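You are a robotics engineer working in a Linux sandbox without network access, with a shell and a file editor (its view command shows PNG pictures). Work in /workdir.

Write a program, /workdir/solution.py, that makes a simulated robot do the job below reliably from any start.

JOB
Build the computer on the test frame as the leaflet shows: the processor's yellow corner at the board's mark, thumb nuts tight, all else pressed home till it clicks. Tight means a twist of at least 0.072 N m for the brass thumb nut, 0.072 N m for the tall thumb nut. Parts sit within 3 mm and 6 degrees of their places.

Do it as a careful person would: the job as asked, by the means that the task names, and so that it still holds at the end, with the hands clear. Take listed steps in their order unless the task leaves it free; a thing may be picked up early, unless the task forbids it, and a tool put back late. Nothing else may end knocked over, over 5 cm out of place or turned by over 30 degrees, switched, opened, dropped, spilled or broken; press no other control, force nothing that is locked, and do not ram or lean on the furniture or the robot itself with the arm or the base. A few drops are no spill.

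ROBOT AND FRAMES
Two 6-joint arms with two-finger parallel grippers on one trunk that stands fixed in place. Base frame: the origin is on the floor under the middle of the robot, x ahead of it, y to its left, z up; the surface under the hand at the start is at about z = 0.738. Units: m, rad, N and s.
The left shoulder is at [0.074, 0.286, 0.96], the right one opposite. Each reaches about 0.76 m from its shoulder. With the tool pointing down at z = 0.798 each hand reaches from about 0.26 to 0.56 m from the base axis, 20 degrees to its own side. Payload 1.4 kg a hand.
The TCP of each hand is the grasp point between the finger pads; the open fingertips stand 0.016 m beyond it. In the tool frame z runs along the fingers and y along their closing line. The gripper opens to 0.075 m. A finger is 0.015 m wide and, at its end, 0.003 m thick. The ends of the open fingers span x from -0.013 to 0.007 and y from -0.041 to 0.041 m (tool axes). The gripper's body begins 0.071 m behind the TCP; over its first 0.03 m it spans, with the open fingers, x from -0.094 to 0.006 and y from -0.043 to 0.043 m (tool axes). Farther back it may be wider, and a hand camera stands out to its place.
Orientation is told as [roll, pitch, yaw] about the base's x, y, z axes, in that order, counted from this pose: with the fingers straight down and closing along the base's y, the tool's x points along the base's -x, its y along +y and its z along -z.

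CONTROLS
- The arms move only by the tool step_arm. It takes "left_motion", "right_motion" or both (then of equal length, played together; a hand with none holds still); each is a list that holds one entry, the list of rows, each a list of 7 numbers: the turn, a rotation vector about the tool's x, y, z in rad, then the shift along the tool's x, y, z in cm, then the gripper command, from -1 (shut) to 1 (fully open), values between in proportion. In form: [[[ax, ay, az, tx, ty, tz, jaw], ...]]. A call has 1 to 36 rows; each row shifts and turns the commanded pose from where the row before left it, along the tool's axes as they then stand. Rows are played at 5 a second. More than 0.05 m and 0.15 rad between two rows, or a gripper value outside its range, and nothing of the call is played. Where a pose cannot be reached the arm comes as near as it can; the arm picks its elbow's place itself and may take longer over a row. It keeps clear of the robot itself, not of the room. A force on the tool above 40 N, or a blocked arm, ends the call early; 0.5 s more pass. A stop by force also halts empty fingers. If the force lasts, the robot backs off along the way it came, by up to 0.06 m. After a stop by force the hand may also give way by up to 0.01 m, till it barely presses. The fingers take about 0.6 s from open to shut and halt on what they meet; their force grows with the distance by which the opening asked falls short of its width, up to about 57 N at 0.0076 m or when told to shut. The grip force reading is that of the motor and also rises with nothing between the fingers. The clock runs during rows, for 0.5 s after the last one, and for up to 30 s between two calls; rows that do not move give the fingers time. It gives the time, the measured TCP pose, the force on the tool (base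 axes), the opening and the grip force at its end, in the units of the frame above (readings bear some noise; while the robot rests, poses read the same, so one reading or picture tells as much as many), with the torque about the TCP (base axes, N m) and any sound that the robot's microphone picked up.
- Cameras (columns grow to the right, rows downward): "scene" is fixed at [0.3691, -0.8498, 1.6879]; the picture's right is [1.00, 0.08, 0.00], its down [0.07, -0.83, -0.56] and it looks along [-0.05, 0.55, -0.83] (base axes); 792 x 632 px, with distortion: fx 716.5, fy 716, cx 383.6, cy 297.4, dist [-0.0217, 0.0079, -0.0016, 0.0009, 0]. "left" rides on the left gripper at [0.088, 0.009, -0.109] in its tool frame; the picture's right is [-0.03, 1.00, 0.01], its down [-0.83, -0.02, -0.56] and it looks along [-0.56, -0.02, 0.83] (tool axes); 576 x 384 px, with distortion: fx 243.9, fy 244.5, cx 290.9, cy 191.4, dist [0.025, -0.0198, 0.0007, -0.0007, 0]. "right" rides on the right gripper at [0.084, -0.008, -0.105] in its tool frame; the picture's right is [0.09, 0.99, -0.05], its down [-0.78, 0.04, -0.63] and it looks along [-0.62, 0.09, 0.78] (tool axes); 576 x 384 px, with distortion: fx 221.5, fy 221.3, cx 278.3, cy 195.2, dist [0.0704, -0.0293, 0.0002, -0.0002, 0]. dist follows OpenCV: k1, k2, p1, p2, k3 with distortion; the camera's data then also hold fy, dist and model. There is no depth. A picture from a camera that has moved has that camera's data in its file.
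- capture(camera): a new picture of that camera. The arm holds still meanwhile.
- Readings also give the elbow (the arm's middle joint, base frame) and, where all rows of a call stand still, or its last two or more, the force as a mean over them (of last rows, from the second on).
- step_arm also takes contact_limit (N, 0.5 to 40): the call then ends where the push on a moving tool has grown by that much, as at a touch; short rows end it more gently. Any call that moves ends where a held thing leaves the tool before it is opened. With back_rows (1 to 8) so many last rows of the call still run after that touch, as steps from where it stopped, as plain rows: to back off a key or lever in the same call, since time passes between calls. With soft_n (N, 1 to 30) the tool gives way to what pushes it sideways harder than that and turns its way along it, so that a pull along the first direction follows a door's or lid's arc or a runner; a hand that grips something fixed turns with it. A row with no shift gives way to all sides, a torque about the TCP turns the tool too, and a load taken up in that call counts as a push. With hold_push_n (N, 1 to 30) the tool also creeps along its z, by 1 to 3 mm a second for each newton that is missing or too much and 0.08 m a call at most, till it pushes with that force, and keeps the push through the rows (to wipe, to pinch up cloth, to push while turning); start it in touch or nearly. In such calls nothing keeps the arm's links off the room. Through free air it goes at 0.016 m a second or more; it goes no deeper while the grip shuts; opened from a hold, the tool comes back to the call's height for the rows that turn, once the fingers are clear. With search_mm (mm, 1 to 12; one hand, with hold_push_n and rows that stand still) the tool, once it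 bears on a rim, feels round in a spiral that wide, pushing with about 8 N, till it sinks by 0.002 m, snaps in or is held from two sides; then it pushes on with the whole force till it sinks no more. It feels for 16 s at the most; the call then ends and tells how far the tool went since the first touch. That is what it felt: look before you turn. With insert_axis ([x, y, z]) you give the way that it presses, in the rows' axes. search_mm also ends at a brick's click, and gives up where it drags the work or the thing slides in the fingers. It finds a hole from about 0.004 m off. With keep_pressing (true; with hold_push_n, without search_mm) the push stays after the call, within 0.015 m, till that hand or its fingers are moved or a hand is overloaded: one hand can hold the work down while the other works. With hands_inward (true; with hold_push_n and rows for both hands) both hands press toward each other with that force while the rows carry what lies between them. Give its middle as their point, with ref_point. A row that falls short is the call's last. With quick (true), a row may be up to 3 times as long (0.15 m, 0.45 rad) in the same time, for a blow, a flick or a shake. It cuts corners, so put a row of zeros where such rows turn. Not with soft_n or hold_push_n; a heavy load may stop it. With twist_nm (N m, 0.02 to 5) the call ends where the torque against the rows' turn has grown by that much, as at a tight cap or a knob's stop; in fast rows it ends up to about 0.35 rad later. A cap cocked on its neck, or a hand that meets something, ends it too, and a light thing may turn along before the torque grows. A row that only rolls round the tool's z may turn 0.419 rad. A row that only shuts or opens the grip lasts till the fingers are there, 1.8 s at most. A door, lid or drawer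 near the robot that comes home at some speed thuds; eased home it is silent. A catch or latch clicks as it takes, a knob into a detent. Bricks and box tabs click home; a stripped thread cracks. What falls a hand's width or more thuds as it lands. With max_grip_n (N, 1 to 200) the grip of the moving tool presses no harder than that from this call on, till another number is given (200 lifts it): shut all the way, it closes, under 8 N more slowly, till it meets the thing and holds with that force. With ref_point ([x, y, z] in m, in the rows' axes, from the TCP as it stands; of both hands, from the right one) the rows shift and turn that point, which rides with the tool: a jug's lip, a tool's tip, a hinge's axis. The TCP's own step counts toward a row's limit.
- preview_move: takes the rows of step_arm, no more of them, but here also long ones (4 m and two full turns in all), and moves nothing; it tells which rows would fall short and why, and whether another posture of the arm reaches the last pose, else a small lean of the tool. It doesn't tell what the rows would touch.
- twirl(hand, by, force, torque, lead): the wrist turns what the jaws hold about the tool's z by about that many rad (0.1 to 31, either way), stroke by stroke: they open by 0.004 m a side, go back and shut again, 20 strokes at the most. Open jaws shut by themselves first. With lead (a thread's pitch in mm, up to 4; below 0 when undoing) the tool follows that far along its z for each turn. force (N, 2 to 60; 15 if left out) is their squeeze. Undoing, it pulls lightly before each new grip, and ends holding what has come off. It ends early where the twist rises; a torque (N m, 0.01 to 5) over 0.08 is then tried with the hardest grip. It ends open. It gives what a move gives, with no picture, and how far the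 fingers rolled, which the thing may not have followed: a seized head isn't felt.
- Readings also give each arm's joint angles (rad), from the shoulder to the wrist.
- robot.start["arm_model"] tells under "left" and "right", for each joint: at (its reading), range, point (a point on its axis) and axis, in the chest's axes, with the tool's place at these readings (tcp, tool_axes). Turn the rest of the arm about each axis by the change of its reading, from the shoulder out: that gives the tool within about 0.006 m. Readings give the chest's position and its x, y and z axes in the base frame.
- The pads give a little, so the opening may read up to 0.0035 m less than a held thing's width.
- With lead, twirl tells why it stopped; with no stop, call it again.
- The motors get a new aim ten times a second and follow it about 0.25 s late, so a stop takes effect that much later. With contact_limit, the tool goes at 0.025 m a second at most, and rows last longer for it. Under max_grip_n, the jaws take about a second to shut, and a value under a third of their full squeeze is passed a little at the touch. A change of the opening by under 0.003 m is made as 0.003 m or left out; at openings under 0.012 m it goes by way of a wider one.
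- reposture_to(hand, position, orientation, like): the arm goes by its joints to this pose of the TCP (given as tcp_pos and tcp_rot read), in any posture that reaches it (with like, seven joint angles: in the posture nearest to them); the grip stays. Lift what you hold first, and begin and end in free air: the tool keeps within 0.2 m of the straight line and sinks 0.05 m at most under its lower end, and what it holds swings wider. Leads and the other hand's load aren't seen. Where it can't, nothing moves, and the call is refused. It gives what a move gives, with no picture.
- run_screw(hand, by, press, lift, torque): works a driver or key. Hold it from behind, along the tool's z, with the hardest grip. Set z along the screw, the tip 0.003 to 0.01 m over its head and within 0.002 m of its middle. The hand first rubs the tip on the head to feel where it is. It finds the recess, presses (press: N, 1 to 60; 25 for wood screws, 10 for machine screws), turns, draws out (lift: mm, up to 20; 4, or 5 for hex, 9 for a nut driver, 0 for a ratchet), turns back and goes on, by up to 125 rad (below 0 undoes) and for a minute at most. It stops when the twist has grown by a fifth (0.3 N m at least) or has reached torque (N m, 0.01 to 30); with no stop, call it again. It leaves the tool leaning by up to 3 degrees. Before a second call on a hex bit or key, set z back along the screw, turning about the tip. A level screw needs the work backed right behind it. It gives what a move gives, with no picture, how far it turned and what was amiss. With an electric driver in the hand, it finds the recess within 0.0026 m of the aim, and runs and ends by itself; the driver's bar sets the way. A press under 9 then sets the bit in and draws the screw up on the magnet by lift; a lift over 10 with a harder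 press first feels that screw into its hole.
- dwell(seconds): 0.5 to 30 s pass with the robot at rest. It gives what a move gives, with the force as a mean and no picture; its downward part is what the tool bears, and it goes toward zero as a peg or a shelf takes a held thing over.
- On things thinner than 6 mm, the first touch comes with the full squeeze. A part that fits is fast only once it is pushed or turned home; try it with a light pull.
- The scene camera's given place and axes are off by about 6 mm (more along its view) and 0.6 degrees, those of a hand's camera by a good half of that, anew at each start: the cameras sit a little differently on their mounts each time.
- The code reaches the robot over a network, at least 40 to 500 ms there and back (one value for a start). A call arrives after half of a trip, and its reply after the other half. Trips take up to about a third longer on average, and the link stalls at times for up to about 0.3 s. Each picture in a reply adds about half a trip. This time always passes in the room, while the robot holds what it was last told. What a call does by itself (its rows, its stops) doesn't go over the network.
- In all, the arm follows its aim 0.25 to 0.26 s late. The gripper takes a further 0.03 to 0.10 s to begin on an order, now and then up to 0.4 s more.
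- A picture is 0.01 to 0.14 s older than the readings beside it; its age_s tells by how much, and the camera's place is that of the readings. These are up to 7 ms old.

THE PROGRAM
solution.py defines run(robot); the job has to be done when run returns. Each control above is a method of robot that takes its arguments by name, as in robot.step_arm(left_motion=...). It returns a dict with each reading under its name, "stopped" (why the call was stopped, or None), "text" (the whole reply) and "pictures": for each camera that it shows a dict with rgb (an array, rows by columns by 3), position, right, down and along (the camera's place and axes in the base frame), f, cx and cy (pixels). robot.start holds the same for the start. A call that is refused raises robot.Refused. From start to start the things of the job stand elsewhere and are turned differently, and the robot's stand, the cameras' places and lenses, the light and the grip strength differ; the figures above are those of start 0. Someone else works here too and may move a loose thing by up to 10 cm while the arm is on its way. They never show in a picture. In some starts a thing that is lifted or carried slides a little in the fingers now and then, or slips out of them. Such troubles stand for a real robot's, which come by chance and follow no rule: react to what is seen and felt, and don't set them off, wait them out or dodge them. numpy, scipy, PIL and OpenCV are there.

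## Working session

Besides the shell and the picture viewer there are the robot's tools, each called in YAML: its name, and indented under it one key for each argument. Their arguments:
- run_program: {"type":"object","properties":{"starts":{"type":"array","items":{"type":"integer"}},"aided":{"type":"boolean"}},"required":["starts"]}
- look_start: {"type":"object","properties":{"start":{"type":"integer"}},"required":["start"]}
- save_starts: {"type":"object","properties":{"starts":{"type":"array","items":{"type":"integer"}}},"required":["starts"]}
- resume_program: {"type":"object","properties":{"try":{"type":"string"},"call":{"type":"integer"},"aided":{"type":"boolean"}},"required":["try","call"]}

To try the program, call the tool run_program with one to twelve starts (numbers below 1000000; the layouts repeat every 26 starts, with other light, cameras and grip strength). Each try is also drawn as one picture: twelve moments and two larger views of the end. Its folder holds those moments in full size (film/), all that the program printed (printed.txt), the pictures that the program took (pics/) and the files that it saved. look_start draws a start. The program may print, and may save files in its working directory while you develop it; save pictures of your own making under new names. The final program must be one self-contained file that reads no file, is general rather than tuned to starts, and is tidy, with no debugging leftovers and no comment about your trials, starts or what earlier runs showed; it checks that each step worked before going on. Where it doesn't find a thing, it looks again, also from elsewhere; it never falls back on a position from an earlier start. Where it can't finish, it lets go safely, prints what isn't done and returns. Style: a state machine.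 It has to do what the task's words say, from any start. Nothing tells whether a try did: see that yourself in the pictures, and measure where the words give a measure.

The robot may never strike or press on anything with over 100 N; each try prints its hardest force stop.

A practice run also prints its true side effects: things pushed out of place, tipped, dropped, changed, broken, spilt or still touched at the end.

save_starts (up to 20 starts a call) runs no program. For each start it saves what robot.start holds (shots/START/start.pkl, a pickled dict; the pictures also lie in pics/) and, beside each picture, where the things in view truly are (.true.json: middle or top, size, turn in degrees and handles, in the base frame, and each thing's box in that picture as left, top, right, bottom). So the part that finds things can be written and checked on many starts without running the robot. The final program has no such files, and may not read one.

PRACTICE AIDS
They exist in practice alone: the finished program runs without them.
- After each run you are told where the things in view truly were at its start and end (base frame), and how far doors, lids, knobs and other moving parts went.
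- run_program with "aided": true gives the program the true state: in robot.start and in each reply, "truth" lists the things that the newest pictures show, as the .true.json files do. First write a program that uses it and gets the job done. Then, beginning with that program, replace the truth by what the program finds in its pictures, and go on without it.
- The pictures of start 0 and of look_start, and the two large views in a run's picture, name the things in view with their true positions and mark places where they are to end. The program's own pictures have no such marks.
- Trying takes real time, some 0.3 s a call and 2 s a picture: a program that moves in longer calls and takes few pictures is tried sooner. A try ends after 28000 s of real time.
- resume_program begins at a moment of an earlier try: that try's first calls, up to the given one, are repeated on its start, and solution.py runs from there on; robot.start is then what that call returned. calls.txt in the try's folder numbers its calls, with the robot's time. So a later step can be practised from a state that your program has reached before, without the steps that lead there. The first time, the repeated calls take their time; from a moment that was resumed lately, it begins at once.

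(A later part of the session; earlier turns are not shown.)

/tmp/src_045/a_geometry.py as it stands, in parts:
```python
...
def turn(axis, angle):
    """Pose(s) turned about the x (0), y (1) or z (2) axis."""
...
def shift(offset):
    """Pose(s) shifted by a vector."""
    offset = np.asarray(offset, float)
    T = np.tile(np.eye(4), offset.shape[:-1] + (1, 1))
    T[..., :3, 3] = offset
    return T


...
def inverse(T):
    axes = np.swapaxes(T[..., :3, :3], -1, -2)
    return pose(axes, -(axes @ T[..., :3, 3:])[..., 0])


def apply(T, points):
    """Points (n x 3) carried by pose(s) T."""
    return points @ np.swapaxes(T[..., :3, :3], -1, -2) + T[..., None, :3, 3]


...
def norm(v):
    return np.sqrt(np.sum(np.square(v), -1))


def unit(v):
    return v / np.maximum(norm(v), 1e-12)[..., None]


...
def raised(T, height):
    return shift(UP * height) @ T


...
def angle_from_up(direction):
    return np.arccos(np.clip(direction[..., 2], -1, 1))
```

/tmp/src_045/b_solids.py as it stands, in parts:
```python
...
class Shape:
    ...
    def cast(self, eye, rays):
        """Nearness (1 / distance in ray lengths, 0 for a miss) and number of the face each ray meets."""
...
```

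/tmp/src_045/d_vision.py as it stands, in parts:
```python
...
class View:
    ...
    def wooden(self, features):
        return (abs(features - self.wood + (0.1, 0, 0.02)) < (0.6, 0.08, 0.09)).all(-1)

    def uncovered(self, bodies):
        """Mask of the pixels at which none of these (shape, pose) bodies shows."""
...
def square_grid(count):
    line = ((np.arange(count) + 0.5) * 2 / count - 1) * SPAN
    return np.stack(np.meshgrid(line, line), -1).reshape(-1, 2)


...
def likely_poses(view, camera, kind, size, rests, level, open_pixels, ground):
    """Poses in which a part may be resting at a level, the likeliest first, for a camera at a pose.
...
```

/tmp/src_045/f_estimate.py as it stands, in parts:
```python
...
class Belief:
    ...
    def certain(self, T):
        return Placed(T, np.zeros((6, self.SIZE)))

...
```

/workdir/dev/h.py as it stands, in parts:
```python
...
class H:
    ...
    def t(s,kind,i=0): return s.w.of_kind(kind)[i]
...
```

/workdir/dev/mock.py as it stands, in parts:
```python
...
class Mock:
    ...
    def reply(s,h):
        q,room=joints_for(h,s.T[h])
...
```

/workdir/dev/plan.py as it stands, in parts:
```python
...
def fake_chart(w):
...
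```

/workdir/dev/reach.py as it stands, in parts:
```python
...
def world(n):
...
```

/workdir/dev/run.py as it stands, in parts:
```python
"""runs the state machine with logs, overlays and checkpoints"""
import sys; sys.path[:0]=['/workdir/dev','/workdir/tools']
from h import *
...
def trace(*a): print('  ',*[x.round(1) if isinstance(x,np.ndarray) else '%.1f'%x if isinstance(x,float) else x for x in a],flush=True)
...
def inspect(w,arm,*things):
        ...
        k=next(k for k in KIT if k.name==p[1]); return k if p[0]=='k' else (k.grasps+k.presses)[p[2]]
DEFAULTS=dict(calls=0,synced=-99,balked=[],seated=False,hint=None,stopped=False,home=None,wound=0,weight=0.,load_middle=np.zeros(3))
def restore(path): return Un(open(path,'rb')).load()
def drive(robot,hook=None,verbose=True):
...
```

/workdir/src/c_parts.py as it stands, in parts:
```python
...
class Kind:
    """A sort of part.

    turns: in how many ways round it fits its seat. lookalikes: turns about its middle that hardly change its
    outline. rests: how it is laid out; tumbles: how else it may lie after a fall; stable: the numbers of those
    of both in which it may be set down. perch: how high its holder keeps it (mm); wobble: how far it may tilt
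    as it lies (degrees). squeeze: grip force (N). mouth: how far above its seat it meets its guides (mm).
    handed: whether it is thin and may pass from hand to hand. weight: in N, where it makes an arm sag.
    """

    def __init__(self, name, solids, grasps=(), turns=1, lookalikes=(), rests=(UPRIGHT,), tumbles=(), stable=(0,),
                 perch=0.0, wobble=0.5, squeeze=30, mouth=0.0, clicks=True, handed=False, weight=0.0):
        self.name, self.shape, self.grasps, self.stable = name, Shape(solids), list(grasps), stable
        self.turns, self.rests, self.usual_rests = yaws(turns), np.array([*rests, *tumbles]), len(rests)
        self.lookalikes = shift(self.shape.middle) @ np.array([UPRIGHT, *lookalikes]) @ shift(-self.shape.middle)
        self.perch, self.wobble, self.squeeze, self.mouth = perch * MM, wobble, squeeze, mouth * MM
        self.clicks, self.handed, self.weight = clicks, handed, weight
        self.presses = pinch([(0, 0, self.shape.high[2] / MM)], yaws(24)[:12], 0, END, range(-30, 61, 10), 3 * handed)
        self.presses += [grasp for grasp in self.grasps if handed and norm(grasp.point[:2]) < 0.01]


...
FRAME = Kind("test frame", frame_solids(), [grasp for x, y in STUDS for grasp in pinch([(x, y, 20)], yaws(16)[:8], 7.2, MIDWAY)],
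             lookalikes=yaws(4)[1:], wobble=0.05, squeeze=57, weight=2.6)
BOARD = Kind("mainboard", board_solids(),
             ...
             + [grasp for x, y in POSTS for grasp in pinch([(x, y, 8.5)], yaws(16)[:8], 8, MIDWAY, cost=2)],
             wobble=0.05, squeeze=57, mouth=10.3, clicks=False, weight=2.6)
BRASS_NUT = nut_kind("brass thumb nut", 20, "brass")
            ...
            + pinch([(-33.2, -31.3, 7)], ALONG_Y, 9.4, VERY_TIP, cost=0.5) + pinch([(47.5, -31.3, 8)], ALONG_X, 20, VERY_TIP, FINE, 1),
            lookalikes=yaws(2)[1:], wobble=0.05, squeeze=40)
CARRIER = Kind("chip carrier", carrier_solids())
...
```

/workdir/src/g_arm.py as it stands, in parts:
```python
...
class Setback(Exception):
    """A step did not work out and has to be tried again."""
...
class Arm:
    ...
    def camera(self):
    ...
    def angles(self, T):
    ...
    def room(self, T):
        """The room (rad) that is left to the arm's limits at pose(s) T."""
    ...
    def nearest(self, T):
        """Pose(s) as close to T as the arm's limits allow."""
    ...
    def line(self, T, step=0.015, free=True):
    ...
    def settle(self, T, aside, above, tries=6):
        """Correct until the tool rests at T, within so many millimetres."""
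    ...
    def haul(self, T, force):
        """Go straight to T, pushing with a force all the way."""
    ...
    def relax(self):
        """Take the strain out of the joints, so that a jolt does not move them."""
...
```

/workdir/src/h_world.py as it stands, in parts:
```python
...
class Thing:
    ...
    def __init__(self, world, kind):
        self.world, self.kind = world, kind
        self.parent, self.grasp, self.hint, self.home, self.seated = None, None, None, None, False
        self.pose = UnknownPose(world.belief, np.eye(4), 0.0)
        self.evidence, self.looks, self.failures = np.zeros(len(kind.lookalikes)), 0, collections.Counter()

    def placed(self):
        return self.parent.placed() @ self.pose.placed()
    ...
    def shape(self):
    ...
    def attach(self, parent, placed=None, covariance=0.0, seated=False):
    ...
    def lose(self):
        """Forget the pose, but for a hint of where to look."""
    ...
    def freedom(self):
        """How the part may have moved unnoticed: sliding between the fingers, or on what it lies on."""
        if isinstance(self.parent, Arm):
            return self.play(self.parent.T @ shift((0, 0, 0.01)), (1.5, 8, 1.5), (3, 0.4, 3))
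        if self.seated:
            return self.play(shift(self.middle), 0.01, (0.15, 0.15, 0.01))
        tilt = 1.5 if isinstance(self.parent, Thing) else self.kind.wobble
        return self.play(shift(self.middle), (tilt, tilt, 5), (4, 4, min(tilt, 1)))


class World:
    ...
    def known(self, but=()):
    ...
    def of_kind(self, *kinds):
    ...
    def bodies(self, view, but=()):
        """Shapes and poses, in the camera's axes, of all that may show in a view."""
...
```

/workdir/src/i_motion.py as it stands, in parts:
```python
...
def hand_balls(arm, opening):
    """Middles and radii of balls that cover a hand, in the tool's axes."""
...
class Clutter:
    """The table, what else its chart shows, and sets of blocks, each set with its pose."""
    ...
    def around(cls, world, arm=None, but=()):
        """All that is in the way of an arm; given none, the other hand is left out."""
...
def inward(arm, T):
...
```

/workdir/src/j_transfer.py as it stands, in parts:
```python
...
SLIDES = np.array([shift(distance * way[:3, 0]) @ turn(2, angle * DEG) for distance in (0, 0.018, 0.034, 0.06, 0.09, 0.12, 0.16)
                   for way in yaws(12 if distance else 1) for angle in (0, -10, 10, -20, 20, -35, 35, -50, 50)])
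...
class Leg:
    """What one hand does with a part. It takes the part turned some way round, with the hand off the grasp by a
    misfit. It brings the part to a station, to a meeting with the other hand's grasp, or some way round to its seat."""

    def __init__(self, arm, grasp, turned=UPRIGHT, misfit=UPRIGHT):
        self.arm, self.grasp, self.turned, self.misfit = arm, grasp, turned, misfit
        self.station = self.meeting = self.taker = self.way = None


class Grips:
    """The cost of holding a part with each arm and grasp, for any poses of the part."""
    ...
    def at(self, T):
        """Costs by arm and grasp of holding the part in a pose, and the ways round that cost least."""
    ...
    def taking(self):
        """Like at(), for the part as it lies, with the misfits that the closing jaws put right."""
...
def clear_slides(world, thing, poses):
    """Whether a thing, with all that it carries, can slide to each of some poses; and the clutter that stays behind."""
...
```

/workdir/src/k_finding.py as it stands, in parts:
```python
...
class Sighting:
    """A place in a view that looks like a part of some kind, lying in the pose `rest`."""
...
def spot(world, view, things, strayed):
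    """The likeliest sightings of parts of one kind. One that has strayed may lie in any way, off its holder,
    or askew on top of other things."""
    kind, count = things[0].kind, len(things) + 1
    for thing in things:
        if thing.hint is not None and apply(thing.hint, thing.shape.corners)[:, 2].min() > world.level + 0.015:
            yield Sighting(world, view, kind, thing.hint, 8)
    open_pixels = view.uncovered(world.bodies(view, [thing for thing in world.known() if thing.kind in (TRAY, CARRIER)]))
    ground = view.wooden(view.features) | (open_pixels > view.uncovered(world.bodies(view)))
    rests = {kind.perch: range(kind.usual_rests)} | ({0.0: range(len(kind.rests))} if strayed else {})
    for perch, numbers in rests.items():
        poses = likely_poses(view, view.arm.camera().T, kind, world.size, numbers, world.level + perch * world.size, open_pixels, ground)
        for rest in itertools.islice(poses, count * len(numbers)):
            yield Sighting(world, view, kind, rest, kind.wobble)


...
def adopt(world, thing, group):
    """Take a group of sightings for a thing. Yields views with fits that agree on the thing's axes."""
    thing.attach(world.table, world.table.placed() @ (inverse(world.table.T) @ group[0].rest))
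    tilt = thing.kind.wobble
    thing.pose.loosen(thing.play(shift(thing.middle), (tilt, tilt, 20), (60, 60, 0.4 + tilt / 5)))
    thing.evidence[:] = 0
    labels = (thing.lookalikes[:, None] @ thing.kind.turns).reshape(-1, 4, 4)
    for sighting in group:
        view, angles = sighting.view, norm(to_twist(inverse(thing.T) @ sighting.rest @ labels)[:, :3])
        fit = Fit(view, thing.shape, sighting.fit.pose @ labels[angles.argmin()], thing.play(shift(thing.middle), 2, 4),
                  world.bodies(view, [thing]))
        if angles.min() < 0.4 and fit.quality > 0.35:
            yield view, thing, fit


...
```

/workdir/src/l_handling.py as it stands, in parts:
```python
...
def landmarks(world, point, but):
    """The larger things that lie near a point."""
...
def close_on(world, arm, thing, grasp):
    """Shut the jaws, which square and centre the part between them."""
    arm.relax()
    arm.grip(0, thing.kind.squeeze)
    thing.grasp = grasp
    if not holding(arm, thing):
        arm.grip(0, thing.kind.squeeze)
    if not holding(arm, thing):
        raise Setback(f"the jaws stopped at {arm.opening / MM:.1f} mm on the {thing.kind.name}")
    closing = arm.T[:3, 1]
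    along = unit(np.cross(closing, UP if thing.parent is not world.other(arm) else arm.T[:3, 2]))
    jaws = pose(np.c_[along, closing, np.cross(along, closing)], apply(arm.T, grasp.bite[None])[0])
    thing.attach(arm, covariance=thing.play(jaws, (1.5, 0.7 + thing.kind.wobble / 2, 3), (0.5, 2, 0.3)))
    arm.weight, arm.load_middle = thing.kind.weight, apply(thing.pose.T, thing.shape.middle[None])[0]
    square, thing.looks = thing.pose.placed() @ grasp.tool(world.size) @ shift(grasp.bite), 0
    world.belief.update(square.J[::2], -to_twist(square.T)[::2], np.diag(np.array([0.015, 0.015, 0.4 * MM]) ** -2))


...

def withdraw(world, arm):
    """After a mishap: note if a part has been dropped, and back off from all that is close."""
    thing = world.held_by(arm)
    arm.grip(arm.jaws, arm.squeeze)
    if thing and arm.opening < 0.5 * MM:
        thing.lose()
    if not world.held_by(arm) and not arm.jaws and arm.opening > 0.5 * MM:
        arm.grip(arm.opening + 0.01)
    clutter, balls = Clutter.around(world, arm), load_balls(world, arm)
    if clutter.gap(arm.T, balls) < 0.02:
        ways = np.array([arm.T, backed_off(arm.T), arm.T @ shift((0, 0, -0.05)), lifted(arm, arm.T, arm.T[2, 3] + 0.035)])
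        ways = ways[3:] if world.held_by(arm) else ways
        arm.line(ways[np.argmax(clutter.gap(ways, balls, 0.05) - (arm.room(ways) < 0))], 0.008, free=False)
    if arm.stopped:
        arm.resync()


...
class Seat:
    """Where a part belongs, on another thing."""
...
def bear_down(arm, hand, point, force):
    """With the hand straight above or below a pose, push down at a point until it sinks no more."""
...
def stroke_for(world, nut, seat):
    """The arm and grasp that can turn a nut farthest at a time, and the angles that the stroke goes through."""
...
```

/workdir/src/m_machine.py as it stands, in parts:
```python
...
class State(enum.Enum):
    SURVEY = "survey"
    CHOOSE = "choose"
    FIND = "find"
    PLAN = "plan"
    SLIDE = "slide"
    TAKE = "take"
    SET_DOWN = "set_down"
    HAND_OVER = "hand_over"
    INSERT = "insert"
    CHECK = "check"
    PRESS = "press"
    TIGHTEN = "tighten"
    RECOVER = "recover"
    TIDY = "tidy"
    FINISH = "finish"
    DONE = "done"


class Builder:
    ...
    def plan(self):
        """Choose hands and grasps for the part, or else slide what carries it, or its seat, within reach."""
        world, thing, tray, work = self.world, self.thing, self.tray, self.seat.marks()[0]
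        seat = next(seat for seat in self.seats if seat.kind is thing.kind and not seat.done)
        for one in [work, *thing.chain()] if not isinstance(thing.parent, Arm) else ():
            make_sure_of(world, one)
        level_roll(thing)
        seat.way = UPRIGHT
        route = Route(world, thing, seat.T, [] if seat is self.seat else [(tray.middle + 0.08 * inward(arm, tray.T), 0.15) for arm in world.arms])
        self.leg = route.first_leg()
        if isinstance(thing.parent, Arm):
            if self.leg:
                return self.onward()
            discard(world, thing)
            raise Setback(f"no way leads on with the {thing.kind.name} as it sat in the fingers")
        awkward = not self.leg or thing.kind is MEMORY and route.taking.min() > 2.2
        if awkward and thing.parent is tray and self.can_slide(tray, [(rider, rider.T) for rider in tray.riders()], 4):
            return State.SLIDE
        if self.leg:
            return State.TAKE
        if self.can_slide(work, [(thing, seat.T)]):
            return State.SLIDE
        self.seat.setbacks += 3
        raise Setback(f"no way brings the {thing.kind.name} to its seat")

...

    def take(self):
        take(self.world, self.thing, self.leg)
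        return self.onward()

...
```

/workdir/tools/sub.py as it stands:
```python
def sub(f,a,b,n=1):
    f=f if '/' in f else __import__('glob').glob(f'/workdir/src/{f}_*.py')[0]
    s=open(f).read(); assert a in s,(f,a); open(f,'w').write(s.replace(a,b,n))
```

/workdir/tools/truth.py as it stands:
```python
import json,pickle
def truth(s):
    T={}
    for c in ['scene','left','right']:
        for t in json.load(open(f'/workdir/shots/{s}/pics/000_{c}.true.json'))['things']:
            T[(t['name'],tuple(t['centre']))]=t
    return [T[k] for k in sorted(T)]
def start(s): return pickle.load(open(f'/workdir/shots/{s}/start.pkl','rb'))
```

View /workdir/v/a.png

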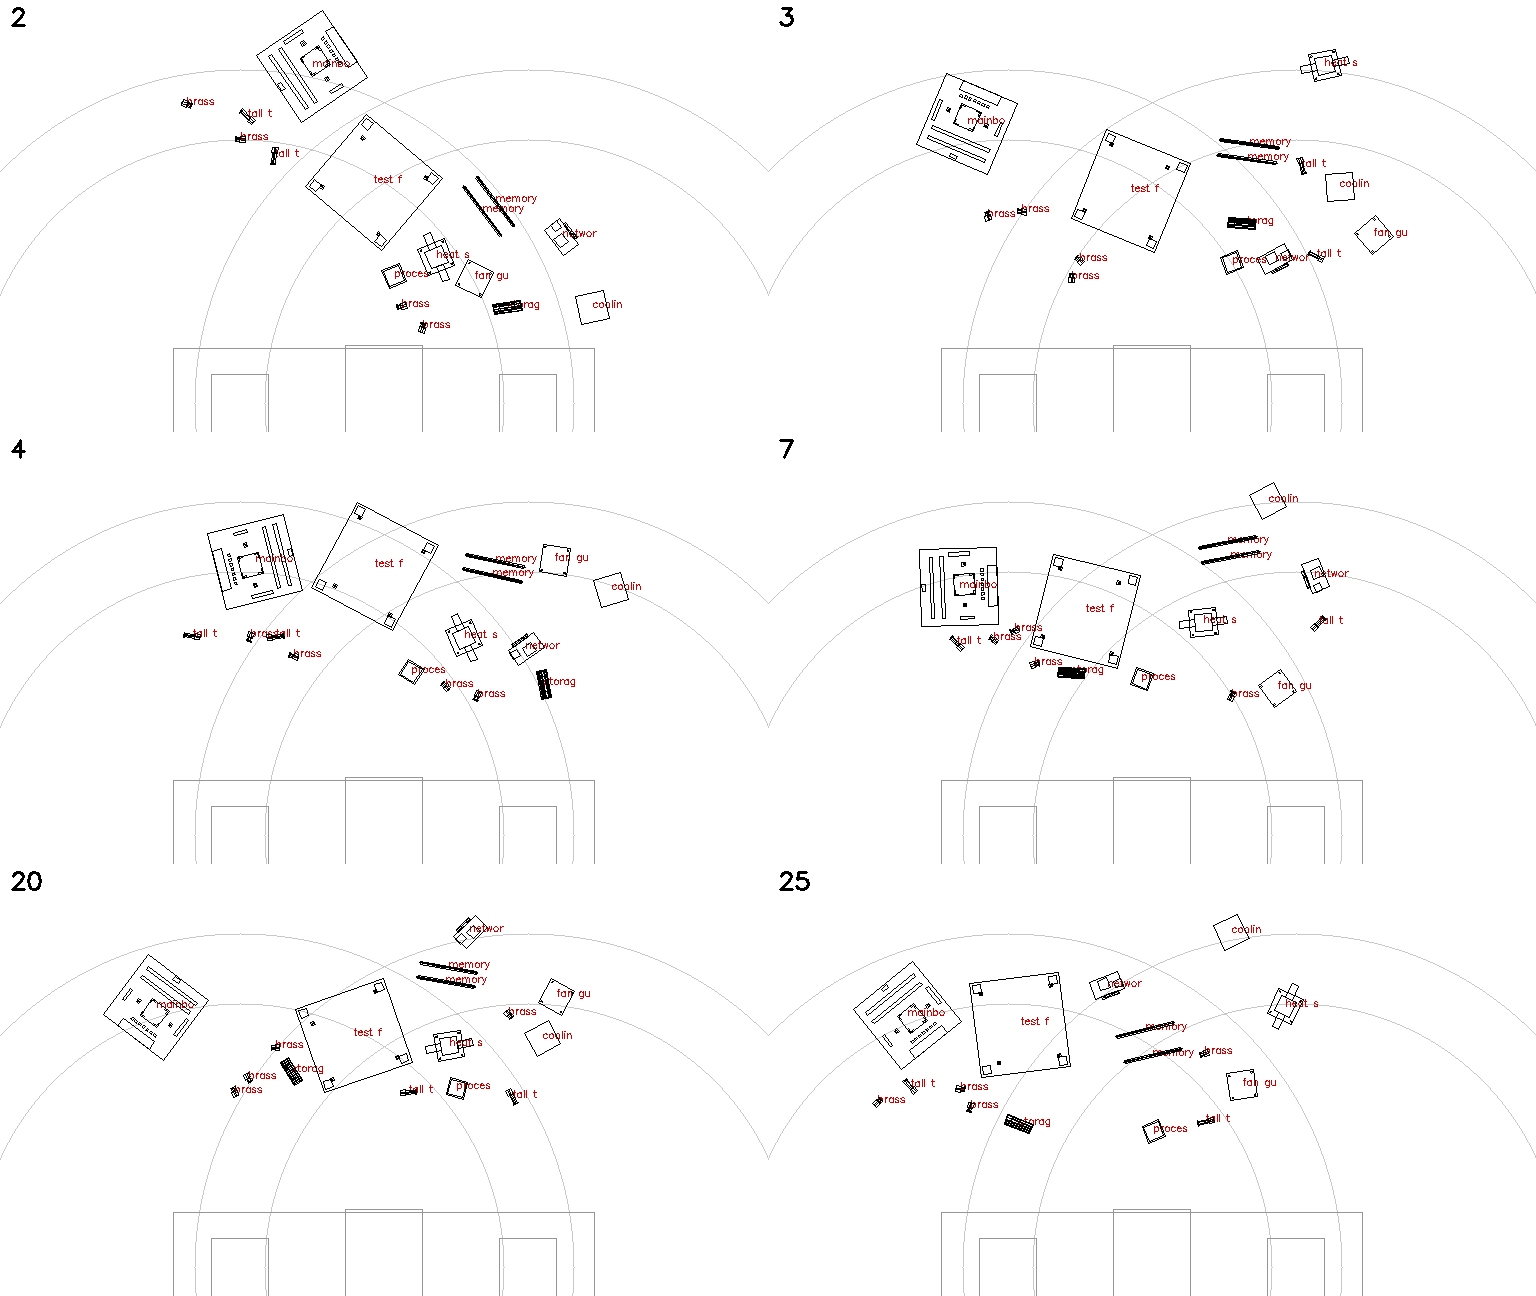

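```bash
cd /workdir && cat > /tmp/t.py <<'EOF'
import sys; sys.path[:0]=['/workdir/dev']
from plan import *
for n in map(int,sys.argv[1:]):
    w=world(n); fake_chart(w); F=w.of_kind(FRAME)[0]; o=[]; used=[]
    for step in STEPS[:10]:
        s=Seat(w,*step); t=next(t for t in w.of_kind(s.kind) if t not in used); used.append(t)
        t.attach(w.table,w.belief.certain(s.T))
        if s.kind in NUTS:
            k=stroke_for(w,t,s); r=min(norm(s.T[:2,3]-SHOULDER[h][:2]) for h in SHOULDER)
            if not k or abs(k[1].lean)>.3 or np.ptp(k[2])<2.3: o.append('%s r%d '%(s.kind.name[0],r*1e3)+('%d/%d'%(k[1].lean/DEG,np.ptp(k[2])/DEG) if k else 'NONE'))
    print(n,'; '.join(o),flush=True)
EOF
(python /tmp/t.py $(seq 0 12) > /tmp/a.txt & python /tmp/t.py $(seq 13 25) > /tmp/b.txt; wait); cat /tmp/a.txt /tmp/b.txt
```

```text
0 b r543 29/109
1 b r543 29/109; b r579 35/90; t r532 29/109
2 b r481 20/200; b r515 20/130; b r608 45/80; t r559 40/110; t r526 29/130
3 b r579 40/99; b r558 29/99; t r559 29/80; t r475 20/200
4 b r541 29/120; b r629 45/59; b r707 NONE; b r555 35/109; t r578 45/100; t r665 65/49
5 b r509 20/160
6 b r579 35/90; t r493 20/180
7 b r566 35/99; b r574 35/99; t r542 29/99
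8 b r596 40/80; b r576 40/99; t r543 29/110; t r562 35/100
9 b r660 NONE; b r510 20/160; b r587 40/90; t r593 45/99; t r531 29/120
10 b r518 20/119
11 b r569 35/99; b r483 20/200; t r489 20/189
12 b r493 20/189; b r488 20/200; b r633 NONE; b r575 40/100; t r566 40/100; t r574 45/90
13 b r564 35/99; b r564 35/110; t r517 29/140; t r502 20/150
14 b r512 20/140; b r619 NONE; b r518 20/119; t r497 20/169; t r549 29/90
15 b r547 29/110; b r493 20/199; t r511 20/129
16 b r567 35/100; b r544 29/119; t r504 20/160; t r513 20/130
17 b r478 20/200; b r602 40/80; b r567 35/99; t r476 20/199; t r554 29/80
18 b r554 29/100; t r479 20/200
19 b r610 40/69; b r530 25/130; t r504 20/149; t r552 29/90
20 b r514 20/140; b r639 NONE; b r529 25/129; t r513 20/110; t r571 45/100
21 b r537 29/119
22 b r488 20/200; b r617 40/50; b r554 35/119; t r520 29/130; t r547 29/100
23 b r567 35/100; b r511 20/149; t r497 20/160
24 b r532 29/130; b r514 20/140
25 b r593 40/90; b r571 35/99; t r541 29/99
```

```bash
cd /workdir && cat solution.py && grep -n "balked\|synced" src/*.py | cut -c1-140 && ls runs | tail -3 && sed -n 28,133p src/b_solids.py
```

```text
import sys; sys.path[:0]=['/workdir/dev']
from run import *
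def hook(b,state):
    if b.seat.setbacks>=7 and state is not State.RECOVER: return State.DONE
def run(robot): drive(robot,hook)
src/g_arm.py:41:        self.weight, self.load_middle, self.calls, self.synced, self.balked = 0.0, np.zeros(3), 0, 0, []
src/i_motion.py:91:    if world.other(arm).calls > arm.synced + 40:
src/i_motion.py:92:        arm.synced = world.other(arm).calls
src/i_motion.py:158:    way = abs(angles - arm.q) @ np.array([0.3, 0.1, 0.1, 0.1, 0.3, 0.1]) + sum(3 * np.exp(-3 * norm(angles - q) ** 2) fo
src/l_handling.py:33:    arm.balked.append(arm.angles(T))
src/l_handling.py:35:    arm.balked.pop()
048_start263
048_start265
049_start265
}
MATERIAL = {name: k for k, name in enumerate(PALETTE)}


class Solid:
    """Convex body between two rings of corners (mm)."""

    def __init__(self, lower, upper, material, smooth=False):
        self.corners = np.vstack([lower, upper]) * MM
        self.material, self.smooth = material, smooth

    def faces(self):
        n = len(self.corners) // 2
        sides = [[k, (k + 1) % n, n + (k + 1) % n, n + k] for k in range(n)]
        return sides + [list(range(n)), list(range(n, 2 * n))]

    def edges(self):
        """Rows of two corners, the two faces that meet there, and whether the edge is sharp."""
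        n = len(self.corners) // 2
        for k in range(n):
            yield k, (k + 1) % n, k, n, True
            yield n + k, n + (k + 1) % n, k, n + 1, True
            yield k, n + k, k, (k - 1) % n, not self.smooth


def prism(outline, z, material):
    rings = [[(x, y, level) for x, y in outline] for level in z]
    return Solid(*rings, material)


def box(x, y, z, material):
    """Each of x, y and z is a range, or a half size about zero."""
    x, y, z = ((-v, v) if np.isscalar(v) else v for v in (x, y, z))
    return prism([(x[0], y[0]), (x[1], y[0]), (x[1], y[1]), (x[0], y[1])], z, material)


def rod(x, y, radius, z, material, sides=12):
    """Upright cylinder, or a cone where two radii are given."""
    angles = np.arange(sides) * 2 * np.pi / sides
    rings = [[(x + r * np.cos(a), y + r * np.sin(a), level) for a in angles]
             for r, level in zip(np.broadcast_to(radius, 2), z)]
    return Solid(*rings, material, smooth=True)


def about(middle, half):
    return middle - half, middle + half


def film(level, layer=1):
    """Height range of a mark that is printed on a surface."""
    return level, level + 0.015 * layer


class Shape:
    """The faces and edges of several solids, laid out for casting many rays at once."""

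    def __init__(self, solids):
        planes, owner, ends, sides, sharp = [], [], [], [], []
        for number, solid in enumerate(solids):
            first, middle = len(planes), solid.corners.mean(0)
            for face in solid.faces():
                ring = solid.corners[face]
                normal = unit(np.cross(ring - ring[0], np.roll(ring, -1, 0) - ring[0]).sum(0))
                normal *= np.sign(normal @ (ring.mean(0) - middle))
                planes.append([*normal, normal @ ring.mean(0)])
                owner.append(number)
            for a, b, one, other, is_sharp in solid.edges():
                ends.append(solid.corners[[a, b]])
                sides.append([first + one, first + other])
                sharp.append(is_sharp)
        self.normals, self.offsets = np.array(planes)[:, :3], np.array(planes)[:, 3]
        self.owner = np.array(owner)
        self.material = np.array([MATERIAL[s.material] for s in solids])[self.owner]
        self.ends, self.sides, self.sharp = np.array(ends), np.array(sides), np.array(sharp)
        self.corners = np.vstack([s.corners for s in solids])
        self.low, self.high = self.corners.min(0), self.corners.max(0)
        self.middle = (self.low + self.high) / 2
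        self.radius = norm(self.corners - self.middle).max()
        blocks = np.array([[s.corners.min(0), s.corners.max(0)] for s in solids])
        self.blocks = blocks[np.ptp(blocks, axis=1).min(1) > 0.3 * MM]

    def scaled(self, factor):
        other = copy.copy(self)
        for name in ("offsets", "ends", "corners", "low", "high", "middle", "radius", "blocks"):
            setattr(other, name, getattr(self, name) * factor)
        return other

    def cast(self, eye, rays):
        """Nearness (1 / distance in ray lengths, 0 for a miss) and number of the face each ray meets."""
        room = self.offsets - self.normals @ eye
        front = room < 0
        count = self.owner[-1] + 1
        usable = (np.bincount(self.owner[front], minlength=count) > 0)[self.owner]
        scaled = (self.normals / np.where(abs(room) < 1e-9, 1e-9, room)[:, None]).astype(np.float32)
        rays = rays.astype(np.float32)
        fronts, backs = np.flatnonzero(front), np.flatnonzero(~front & usable)
        if not len(fronts) or not len(rays):
            return np.zeros(len(rays)), np.zeros(len(rays), int)
        groups = [np.flatnonzero(np.diff(self.owner[f], prepend=-1)) for f in (fronts, backs)]
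        crossing = rays @ scaled[fronts].T
        enter = np.minimum.reduceat(crossing, groups[0], axis=1)
        leave = np.maximum.reduceat(rays @ scaled[backs].T, groups[1], axis=1)
        enter[enter <= np.maximum(leave, 0)] = 0
        nearest = self.owner[fronts[groups[0]]][enter.argmax(1)]
        crossing[self.owner[fronts] != nearest[:, None]] = np.inf
        return enter.max(1), fronts[crossing.argmin(1)]
```

```bash
cd /workdir && cat >> src/j_transfer.py <<'EOF'


def flat_tops(thing):
    """Points where the top of a part is flat and level as it lies, the nearest to its middle first."""
    eye, rays = thing.middle + UP, np.c_[square_grid(50) * thing.shape.radius, -np.ones(2500)]
    nearness = thing.shape.cast(apply(inverse(thing.T), eye[None])[0], rays @ thing.T[:3, :3])[0]
    rough = cv2.morphologyEx(np.float32(nearness).reshape(50, 50), cv2.MORPH_GRADIENT, np.ones((5, 5))).ravel()
    flat = np.flatnonzero((nearness > 0) & (rough < 0.003))
    flat = flat[np.argsort(norm(rays[flat, :2]))]
    return eye + rays[flat] / nearness[flat, None]


def dragging(world, thing):
    """The leg in which shut fingertips, set on top of a part, draw it to where it is easier to take; or None."""
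    arm = min(world.arms, key=lambda arm: norm(thing.middle - SHOULDER[arm.hand]))
    back, grips, balls = inward(arm, shift(thing.middle)), Grips(world, thing), hand_balls(arm, 0)
    moves = shift(np.array([step for step in np.unique(SLIDES[:, :3, 3], axis=0) if step @ back > 0.012]))
    moves = moves[clear_slides(world, thing, moves @ thing.T)[0]]
    merits = [20 * move[:3, 3] @ back - 12 * norm(move[:3, 3]) - min(grips.at(move @ thing.T)[0].min(), 7) for move in moves]
    leans = turn(1, -np.arange(30, 71, 5) * DEG)[:, None] @ turn(2, np.array([0, -45, 45, -90, 90]) * DEG)
    tips = (turn(2, np.arctan2(-back[1], -back[0])) @ leans @ DOWN @ shift(-END * MM * UP)).reshape(-1, 4, 4)
    points = flat_tops(thing)
    points = points[np.unique(np.geomspace(1, len(points), 25).astype(int)) - 1] if len(points) else points
    hands = (shift(points)[:, None] @ tips).reshape(-1, 4, 4)
    costs = (60 * norm(points - thing.middle)[:, None] + angle_from_up(-tips[:, :3, 2])).ravel() + 10 * np.maximum(0.15 - arm.room(hands), 0)
    for move in moves[np.argsort(merits)[::-1][:6]]:
        ways = np.array([hands, shift(move[:3, 3] / 2) @ hands, move @ hands])
        usable = np.flatnonzero(arm.room(ways).min(0) > 0.03)
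        usable = usable[Clutter.around(world, but=[thing]).gap(ways[:, usable], balls).min(0) > 0.002]
        usable = usable[Clutter.around(world).gap(raised(hands[usable], 0.006), balls) > 0]
        if len(usable):
            leg = Leg(arm, None)
            leg.station, leg.touch = move @ thing.T, hands[usable[costs[usable].argmin()]]
            trace('drag', move[:2, 3] * 1e3, (apply(leg.touch, END * MM * UP[None])[0] - thing.middle) * 1e3, arm.angles(leg.touch) / DEG, arm.room(leg.touch) * 1e3)  #DBG
            return leg
    return None
EOF
cat > /tmp/e.py <<'EOF'
import sys; sys.path[:0]=['/workdir/tools']
from sub import sub
sub('j','''or some way round to its seat."""
''','''or some way round to its seat.
    With no grasp, it draws the part to a station from the pose `touch`."""
''')
sub('j','''self.station = self.meeting = self.taker = self.way = None''','''self.station = self.meeting = self.taker = self.way = self.touch = None''')
sub('l','''def withdraw(world, arm):''','''def drag(world, thing, leg):
    """Set the shut fingertips on a part and draw it along the table."""
    arm, middle, move = leg.arm, thing.middle, (leg.station - thing.T)[:3, 3]
    arm.jaws = 0.001
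    go(world, arm, raised(leg.touch, 0.025))
    if inspect(world, arm, *landmarks(world, middle, thing), thing) is False:
        raise Setback(f"the {thing.kind.name} is not where it was")
    hand = arm.nearest(shift(thing.middle - middle) @ leg.touch)
    arm.line(raised(hand, 0.007), 0.006)
    arm.settle(raised(hand, 0.007), 2, 3, 3)
    arm.line(hand, 0.002, free=False)
    bear_down(arm, hand, apply(hand, END * MM * UP[None])[0], 4)
    trace('down', (arm.T - hand)[:3, 3] * 1e3, arm.reply[arm.hand + "_force"])  #DBG
    arm.haul(shift(move) @ raised(hand, (arm.T - hand)[2, 3]), (2 + thing.kind.weight) * (unit(move) - 2 * UP))
    trace('drawn', (arm.T - hand)[:3, 3] * 1e3, arm.reply[arm.hand + "_force"])  #DBG
    arm.relax()
    thing.lose()
    thing.hint = shift(0.7 * move) @ thing.hint
    arm.line(raised(arm.T, 0.03), 0.008)


def withdraw(world, arm):''')
sub('m','''    SLIDE = "slide"
''','''    SLIDE = "slide"
    DRAG = "drag"
''')
sub('m','''        if self.leg:
            return State.TAKE
''','''        remote = route.taking.min() > (4.5 if self.leg else 2.5) and np.isfinite(route.ending.min())
        self.leg = remote and thing.parent is world.table and dragging(world, thing) or self.leg
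        if self.leg:
            return State.TAKE if self.leg.grasp else State.DRAG
''')
sub('m','''    def take(self):
''','''    def drag(self):
        drag(self.world, self.thing, self.leg)
        self.seat.setbacks += 1
        return State.FIND

    def take(self):
''')
sub('m','''or else slide what carries it, or its seat, within reach."""''','''or else bring the part, what carries it or its seat within reach."""''')
# finder for things that lie on others
sub('k','''    open_pixels = view.uncovered(world.bodies(view, [thing for thing in world.known() if thing.kind in (TRAY, CARRIER)]))
    ground = view.wooden(view.features) | (open_pixels > view.uncovered(world.bodies(view)))
    rests = {kind.perch: range(kind.usual_rests)} | ({0.0: range(len(kind.rests))} if strayed else {})
    for perch, numbers in rests.items():
        poses = likely_poses(view, view.arm.camera().T, kind, world.size, numbers, world.level + perch * world.size, open_pixels, ground)
        for rest in itertools.islice(poses, count * len(numbers)):
            yield Sighting(world, view, kind, rest, kind.wobble)
''','''    holders, all_rests = world.of_kind(TRAY, CARRIER), range(len(kind.rests))
    for perch, rests in ({kind.perch: range(kind.usual_rests)} | ({0.0: all_rests} if strayed else {})).items():
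        for rest in itertools.islice(resting(world.level + perch * world.size, rests, holders), count * len(rests)):
            yield Sighting(world, view, kind, rest, kind.wobble)
    for base in (one for one in world.known() if strayed and one.kind.deck and one.shape.radius > kind.shape.radius):
        poses = resting(base.T[2, 3] + base.kind.deck * world.size, all_rests, [base])
        above = (rest for rest in poses if (abs(apply(inverse(base.T) @ rest, kind.shape.middle[None])) < base.shape.high)[0, :2].all())
        for rest in itertools.islice(above, len(all_rests)):
            yield Sighting(world, view, kind, rest, 10)
''')
sub('k','''    kind, count = things[0].kind, len(things) + 1
''','''    def resting(level, rests, bases):
        open_pixels = view.uncovered(world.bodies(view, bases))
        ground = view.wooden(view.features) | (open_pixels > view.uncovered(world.bodies(view)))
        return likely_poses(view, view.arm.camera().T, kind, world.size, rests, level, open_pixels, ground)

    kind, count = things[0].kind, len(things) + 1
''')
sub('k','''    tilt = thing.kind.wobble
''','''    tilt = thing.wobble = group[0].wobble
''')
sub('h','''        self.evidence, self.looks, self.failures = np.zeros(len(kind.lookalikes)), 0, collections.Counter()
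''','''        self.evidence, self.looks, self.failures = np.zeros(len(kind.lookalikes)), 0, collections.Counter()
        self.wobble = kind.wobble
''')
sub('h','''else self.kind.wobble
''','''else self.wobble
''')
sub('l','''0.7 + thing.kind.wobble / 2, 3), (0.5, 2, 0.3)))
''','''0.7 + thing.wobble / 2, 3), (0.5, 2, 0.3)))
    thing.wobble = thing.kind.wobble
''')
sub('c','''in N, where it makes an arm sag.
''','''in N, where it makes an arm sag.
    deck: the height of a broad face on which a fallen part may come to lie (mm).
''')
sub('c','''handed=False, weight=0.0):''','''handed=False, weight=0.0, deck=0.0):''')
sub('c','''        self.clicks, self.handed, self.weight = clicks, handed, weight
''','''        self.clicks, self.handed, self.weight, self.deck = clicks, handed, weight, deck * MM
''')
sub('c','''squeeze=57, weight=2.6)''','''squeeze=57, weight=2.6, deck=13.2)''')
sub('c','''clicks=False, weight=2.6)''','''clicks=False, weight=2.6, deck=3)''')
sub('c','''wobble=0.05, squeeze=40)''','''wobble=0.05, squeeze=40, deck=5)''')
sub('/workdir/dev/run.py',"DEFAULTS=dict(","DEFAULTS=dict(wobble=.5,")
EOF
python /tmp/e.py
cat > solution.py <<'EOF'
import sys; sys.path[:0]=['/workdir/dev']
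from run import *
def hook(b,state):
    w=b.world
    if state is State.CHOOSE and not hasattr(b,'far'):
        far=[t for t in w.of_kind(BOARD,FAN,CARD,SINK) if t.found]
        b.far=max(far,key=lambda t:min(norm(t.middle[:2]-SHOULDER[h][:2]) for h in SHOULDER))
        for s in b.seats:
            if s.kind is b.far.kind: break
            s.done=True
    if state in (State.INSERT,State.HAND_OVER): return State.DONE
    if b.seat.setbacks>=4 and state is not State.RECOVER: return State.DONE
def run(robot): drive(robot,hook)
EOF
for n in 25 7 20 3 2; do python dev/mock.py $n t | grep -v '^$' | tail -n +3 | grep -v "CHOOSE\|down\|drawn" | cut -c1-150 | head -12; done
```

```text
@64 t102 real1 PLAN cooling fan 
   drag [-160.    0.] [-1.  -1.   6.6] [ 15.4  76.2 -35.6 -95.5  -3.6  87.5] 149.3
@64 t102 real2 DRAG cooling fan 
@71 t121 real2 FIND cooling fan 
   found [ 758. -165.  756.] up [0. 0. 1.] w1.00 cinf
@75 t130 real2 PLAN cooling fan 
   drag [-160.    0.] [-1.  -1.   6.6] [ 15.4  76.2 -35.6 -95.5  -3.6  87.5] 149.3
@75 t130 real3 DRAG cooling fan 
@82 t151 real3 FIND cooling fan 
   found [ 758. -165.  756.] up [0. 0. 1.] w1.00 cinf
@86 t160 real3 PLAN cooling fan 
   drag [-160.    0.] [-1.  -1.   6.6] [ 15.4  76.2 -35.6 -95.5  -3.6  87.5] 149.3
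@64 t101 real1 PLAN cooling fan 
   drag [-77.9 -45. ] [-1.  -1.   6.6] [  0.2  74.  -35.5 -88.4   3.5 -87. ] 150.3
@64 t101 real2 DRAG cooling fan 
@71 t118 real2 FIND cooling fan 
   found [ 756. -242.  756.] up [0. 0. 1.] w1.00 cinf
@75 t123 real2 PLAN cooling fan 
   drag [-77.9 -45. ] [-1.  -1.   6.6] [  0.2  74.  -35.5 -88.4   3.5 -87. ] 150.3
@75 t123 real3 DRAG cooling fan 
@82 t139 real3 FIND cooling fan 
   found [ 756. -242.  756.] up [0. 0. 1.] w1.00 cinf
@86 t144 real3 PLAN cooling fan 
   drag [-77.9 -45. ] [-1.  -1.   6.6] [  0.2  74.  -35.5 -88.4   3.5 -87. ] 150.3
@64 t102 real1 PLAN network card 
plan: no way brings the network card to its seat
@64 t102 real6 RECOVER network card 
END @67 t107 real6 
@64 t101 real1 PLAN heat sink 
@64 t101 real2 TAKE heat sink 11.4 R50[0,-22,23]_L50[0,0,22]=~7
   held [0.2 0.  0.4] cinf
@71 t114 real2 SET_DOWN heat sink 
@79 t128 real2 PLAN heat sink 
@79 t128 real2 TAKE heat sink 1.9 L50[0,0,22]=
   held [ 0.  -0.1 -0.2] cinf
END @86 t148 real2 
@64 t101 real1 PLAN mainboard 
   drag [-52.  30.] [  3.    3.  -10.9] [-16.1  81.1 -43.6 -92.4   3.3 -87.7] 95.7
@64 t101 real2 DRAG mainboard 
@71 t119 real2 FIND mainboard 
   found [762. 150. 763.] up [0. 0. 1.] w1.00 cinf
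@75 t127 real2 PLAN mainboard 
   drag [-52.  30.] [  3.    3.  -10.9] [-16.1  81.1 -43.6 -92.4   3.3 -87.7] 95.7
@75 t127 real3 DRAG mainboard 
@82 t142 real3 FIND mainboard 
   found [762. 150. 763.] up [0. 0. 1.] w1.00 cinf
@86 t149 real3 PLAN mainboard 
   drag [-52.  30.] [  3.    3.  -10.9] [-16.1  81.1 -43.6 -92.4   3.3 -87.7] 95.7
```

```bash
cd /workdir && cat > /tmp/e.py <<'EOF'
import sys; sys.path[:0]=['/workdir/tools']
from sub import sub
sub('m','''route.taking.min() > (4.5 if self.leg else 2.5) and np.isfinite(route.ending.min())''','''route.taking.min() > (2.5 if not self.leg and np.isfinite(route.ending.min()) else 4.5)''')
EOF
python /tmp/e.py; cat > /tmp/t.py <<'EOF'
import sys; sys.path[:0]=['/workdir/dev']
from plan import *
core.trace=lambda *a:print('   ',*[np.round(x) if not isinstance(x,str) else x for x in a])
for n in range(26):
    w=world(n); fake_chart(w); o=[]
    for t in w.known():
        if t.kind in (FRAME,TRAY,CARRIER,MEMORY,STICK): continue
        c=Grips(w,t).taking()[0].min()
        if c>3.2: o.append('%s r%d %.1f'%(t.kind.name[:4],min(norm(t.middle[:2]-SHOULDER[h][:2]) for h in SHOULDER)*1e3,c))
    if o: print(n,'; '.join(o),flush=True)
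for n,k in((3,SINK),(20,CARD)):
    w=world(n); fake_chart(w); dragging(w,w.of_kind(k)[0])
EOF
python /tmp/t.py
```

```text
2 main r717 11.5; bras r632 3.4
3 main r588 3.7; heat r706 4.4
5 bras r145 6.0
7 cool r698 inf
12 tall r318 inf
18 cool r692 4.5
19 main r555 4.1
20 netw r710 inf
23 heat r657 4.5
25 netw r619 7.3; cool r710 inf
    drag [-120.    0.] [ 1.  1. 12.] [ -9.  75. -34. -96.   4. -87.] 161.0
```

```bash
cd /workdir && cat > /tmp/t.py <<'EOF'
import sys; sys.path[:0]=['/workdir/dev']
from plan import *
w=world(20); fake_chart(w); t=w.of_kind(CARD)[0]
print((flat_tops(t)[:3]-t.middle)*1e3,len(flat_tops(t)), t.T.round(2), w.level)
moves=shift(np.unique(SLIDES[:, :3, 3], axis=0)); ok=clear_slides(w,t,moves@t.T)[0]; print((moves[ok][:,:2,3]*1e3).round().tolist())
EOF
python /tmp/t.py
```

```text
[[-0.9547 -0.9547  3.5567]
 [ 0.9547 -0.9547  3.5567]
 [-0.9547  0.9547  3.5567]] 310 [[ 0.   -0.71 -0.71  0.78]
 [ 0.    0.71 -0.71 -0.16]
 [ 1.    0.    0.    0.74]
 [ 0.    0.    0.    1.  ]] 0.74
[[-80.0, -139.0], [-60.0, -104.0], [-45.0, -78.0], [-30.0, -52.0], [-29.0, -17.0], [-18.0, 0.0], [-17.0, -29.0], [-17.0, 29.0], [-16.0, -9.0], [-16.0, 9.0], [-9.0, -16.0], [-9.0, 16.0], [-0.0, -34.0], [-0.0, -18.0], [0.0, 0.0], [0.0, 18.0], [0.0, 34.0], [9.0, -16.0], [9.0, 16.0]]
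```

```bash
cd /workdir && cat > /tmp/e.py <<'EOF'
import sys; sys.path[:0]=['/workdir/tools']
from sub import sub
sub('m','''route.taking.min() > (2.5 if not self.leg and np.isfinite(route.ending.min()) else 4.5)''','''route.taking.min() > (4 if self.leg else 2.5) and min(norm(thing.middle - place) for place in SHOULDER.values()) > 0.6''')
EOF
python /tmp/e.py; python dev/mock.py 3 t | grep -v '^$' | tail -n +3 | grep -v "CHOOSE\|down\|drawn" | cut -c1-150 | head -4
```

```text
@64 t101 real1 PLAN heat sink 
   drag [-120.    0.] [ 1.3  1.3 11.7] [ -9.2  75.1 -34.1 -95.9   3.6 -87.5] 160.7
@64 t101 real2 DRAG heat sink 
@71 t120 real2 FIND heat sink 
```

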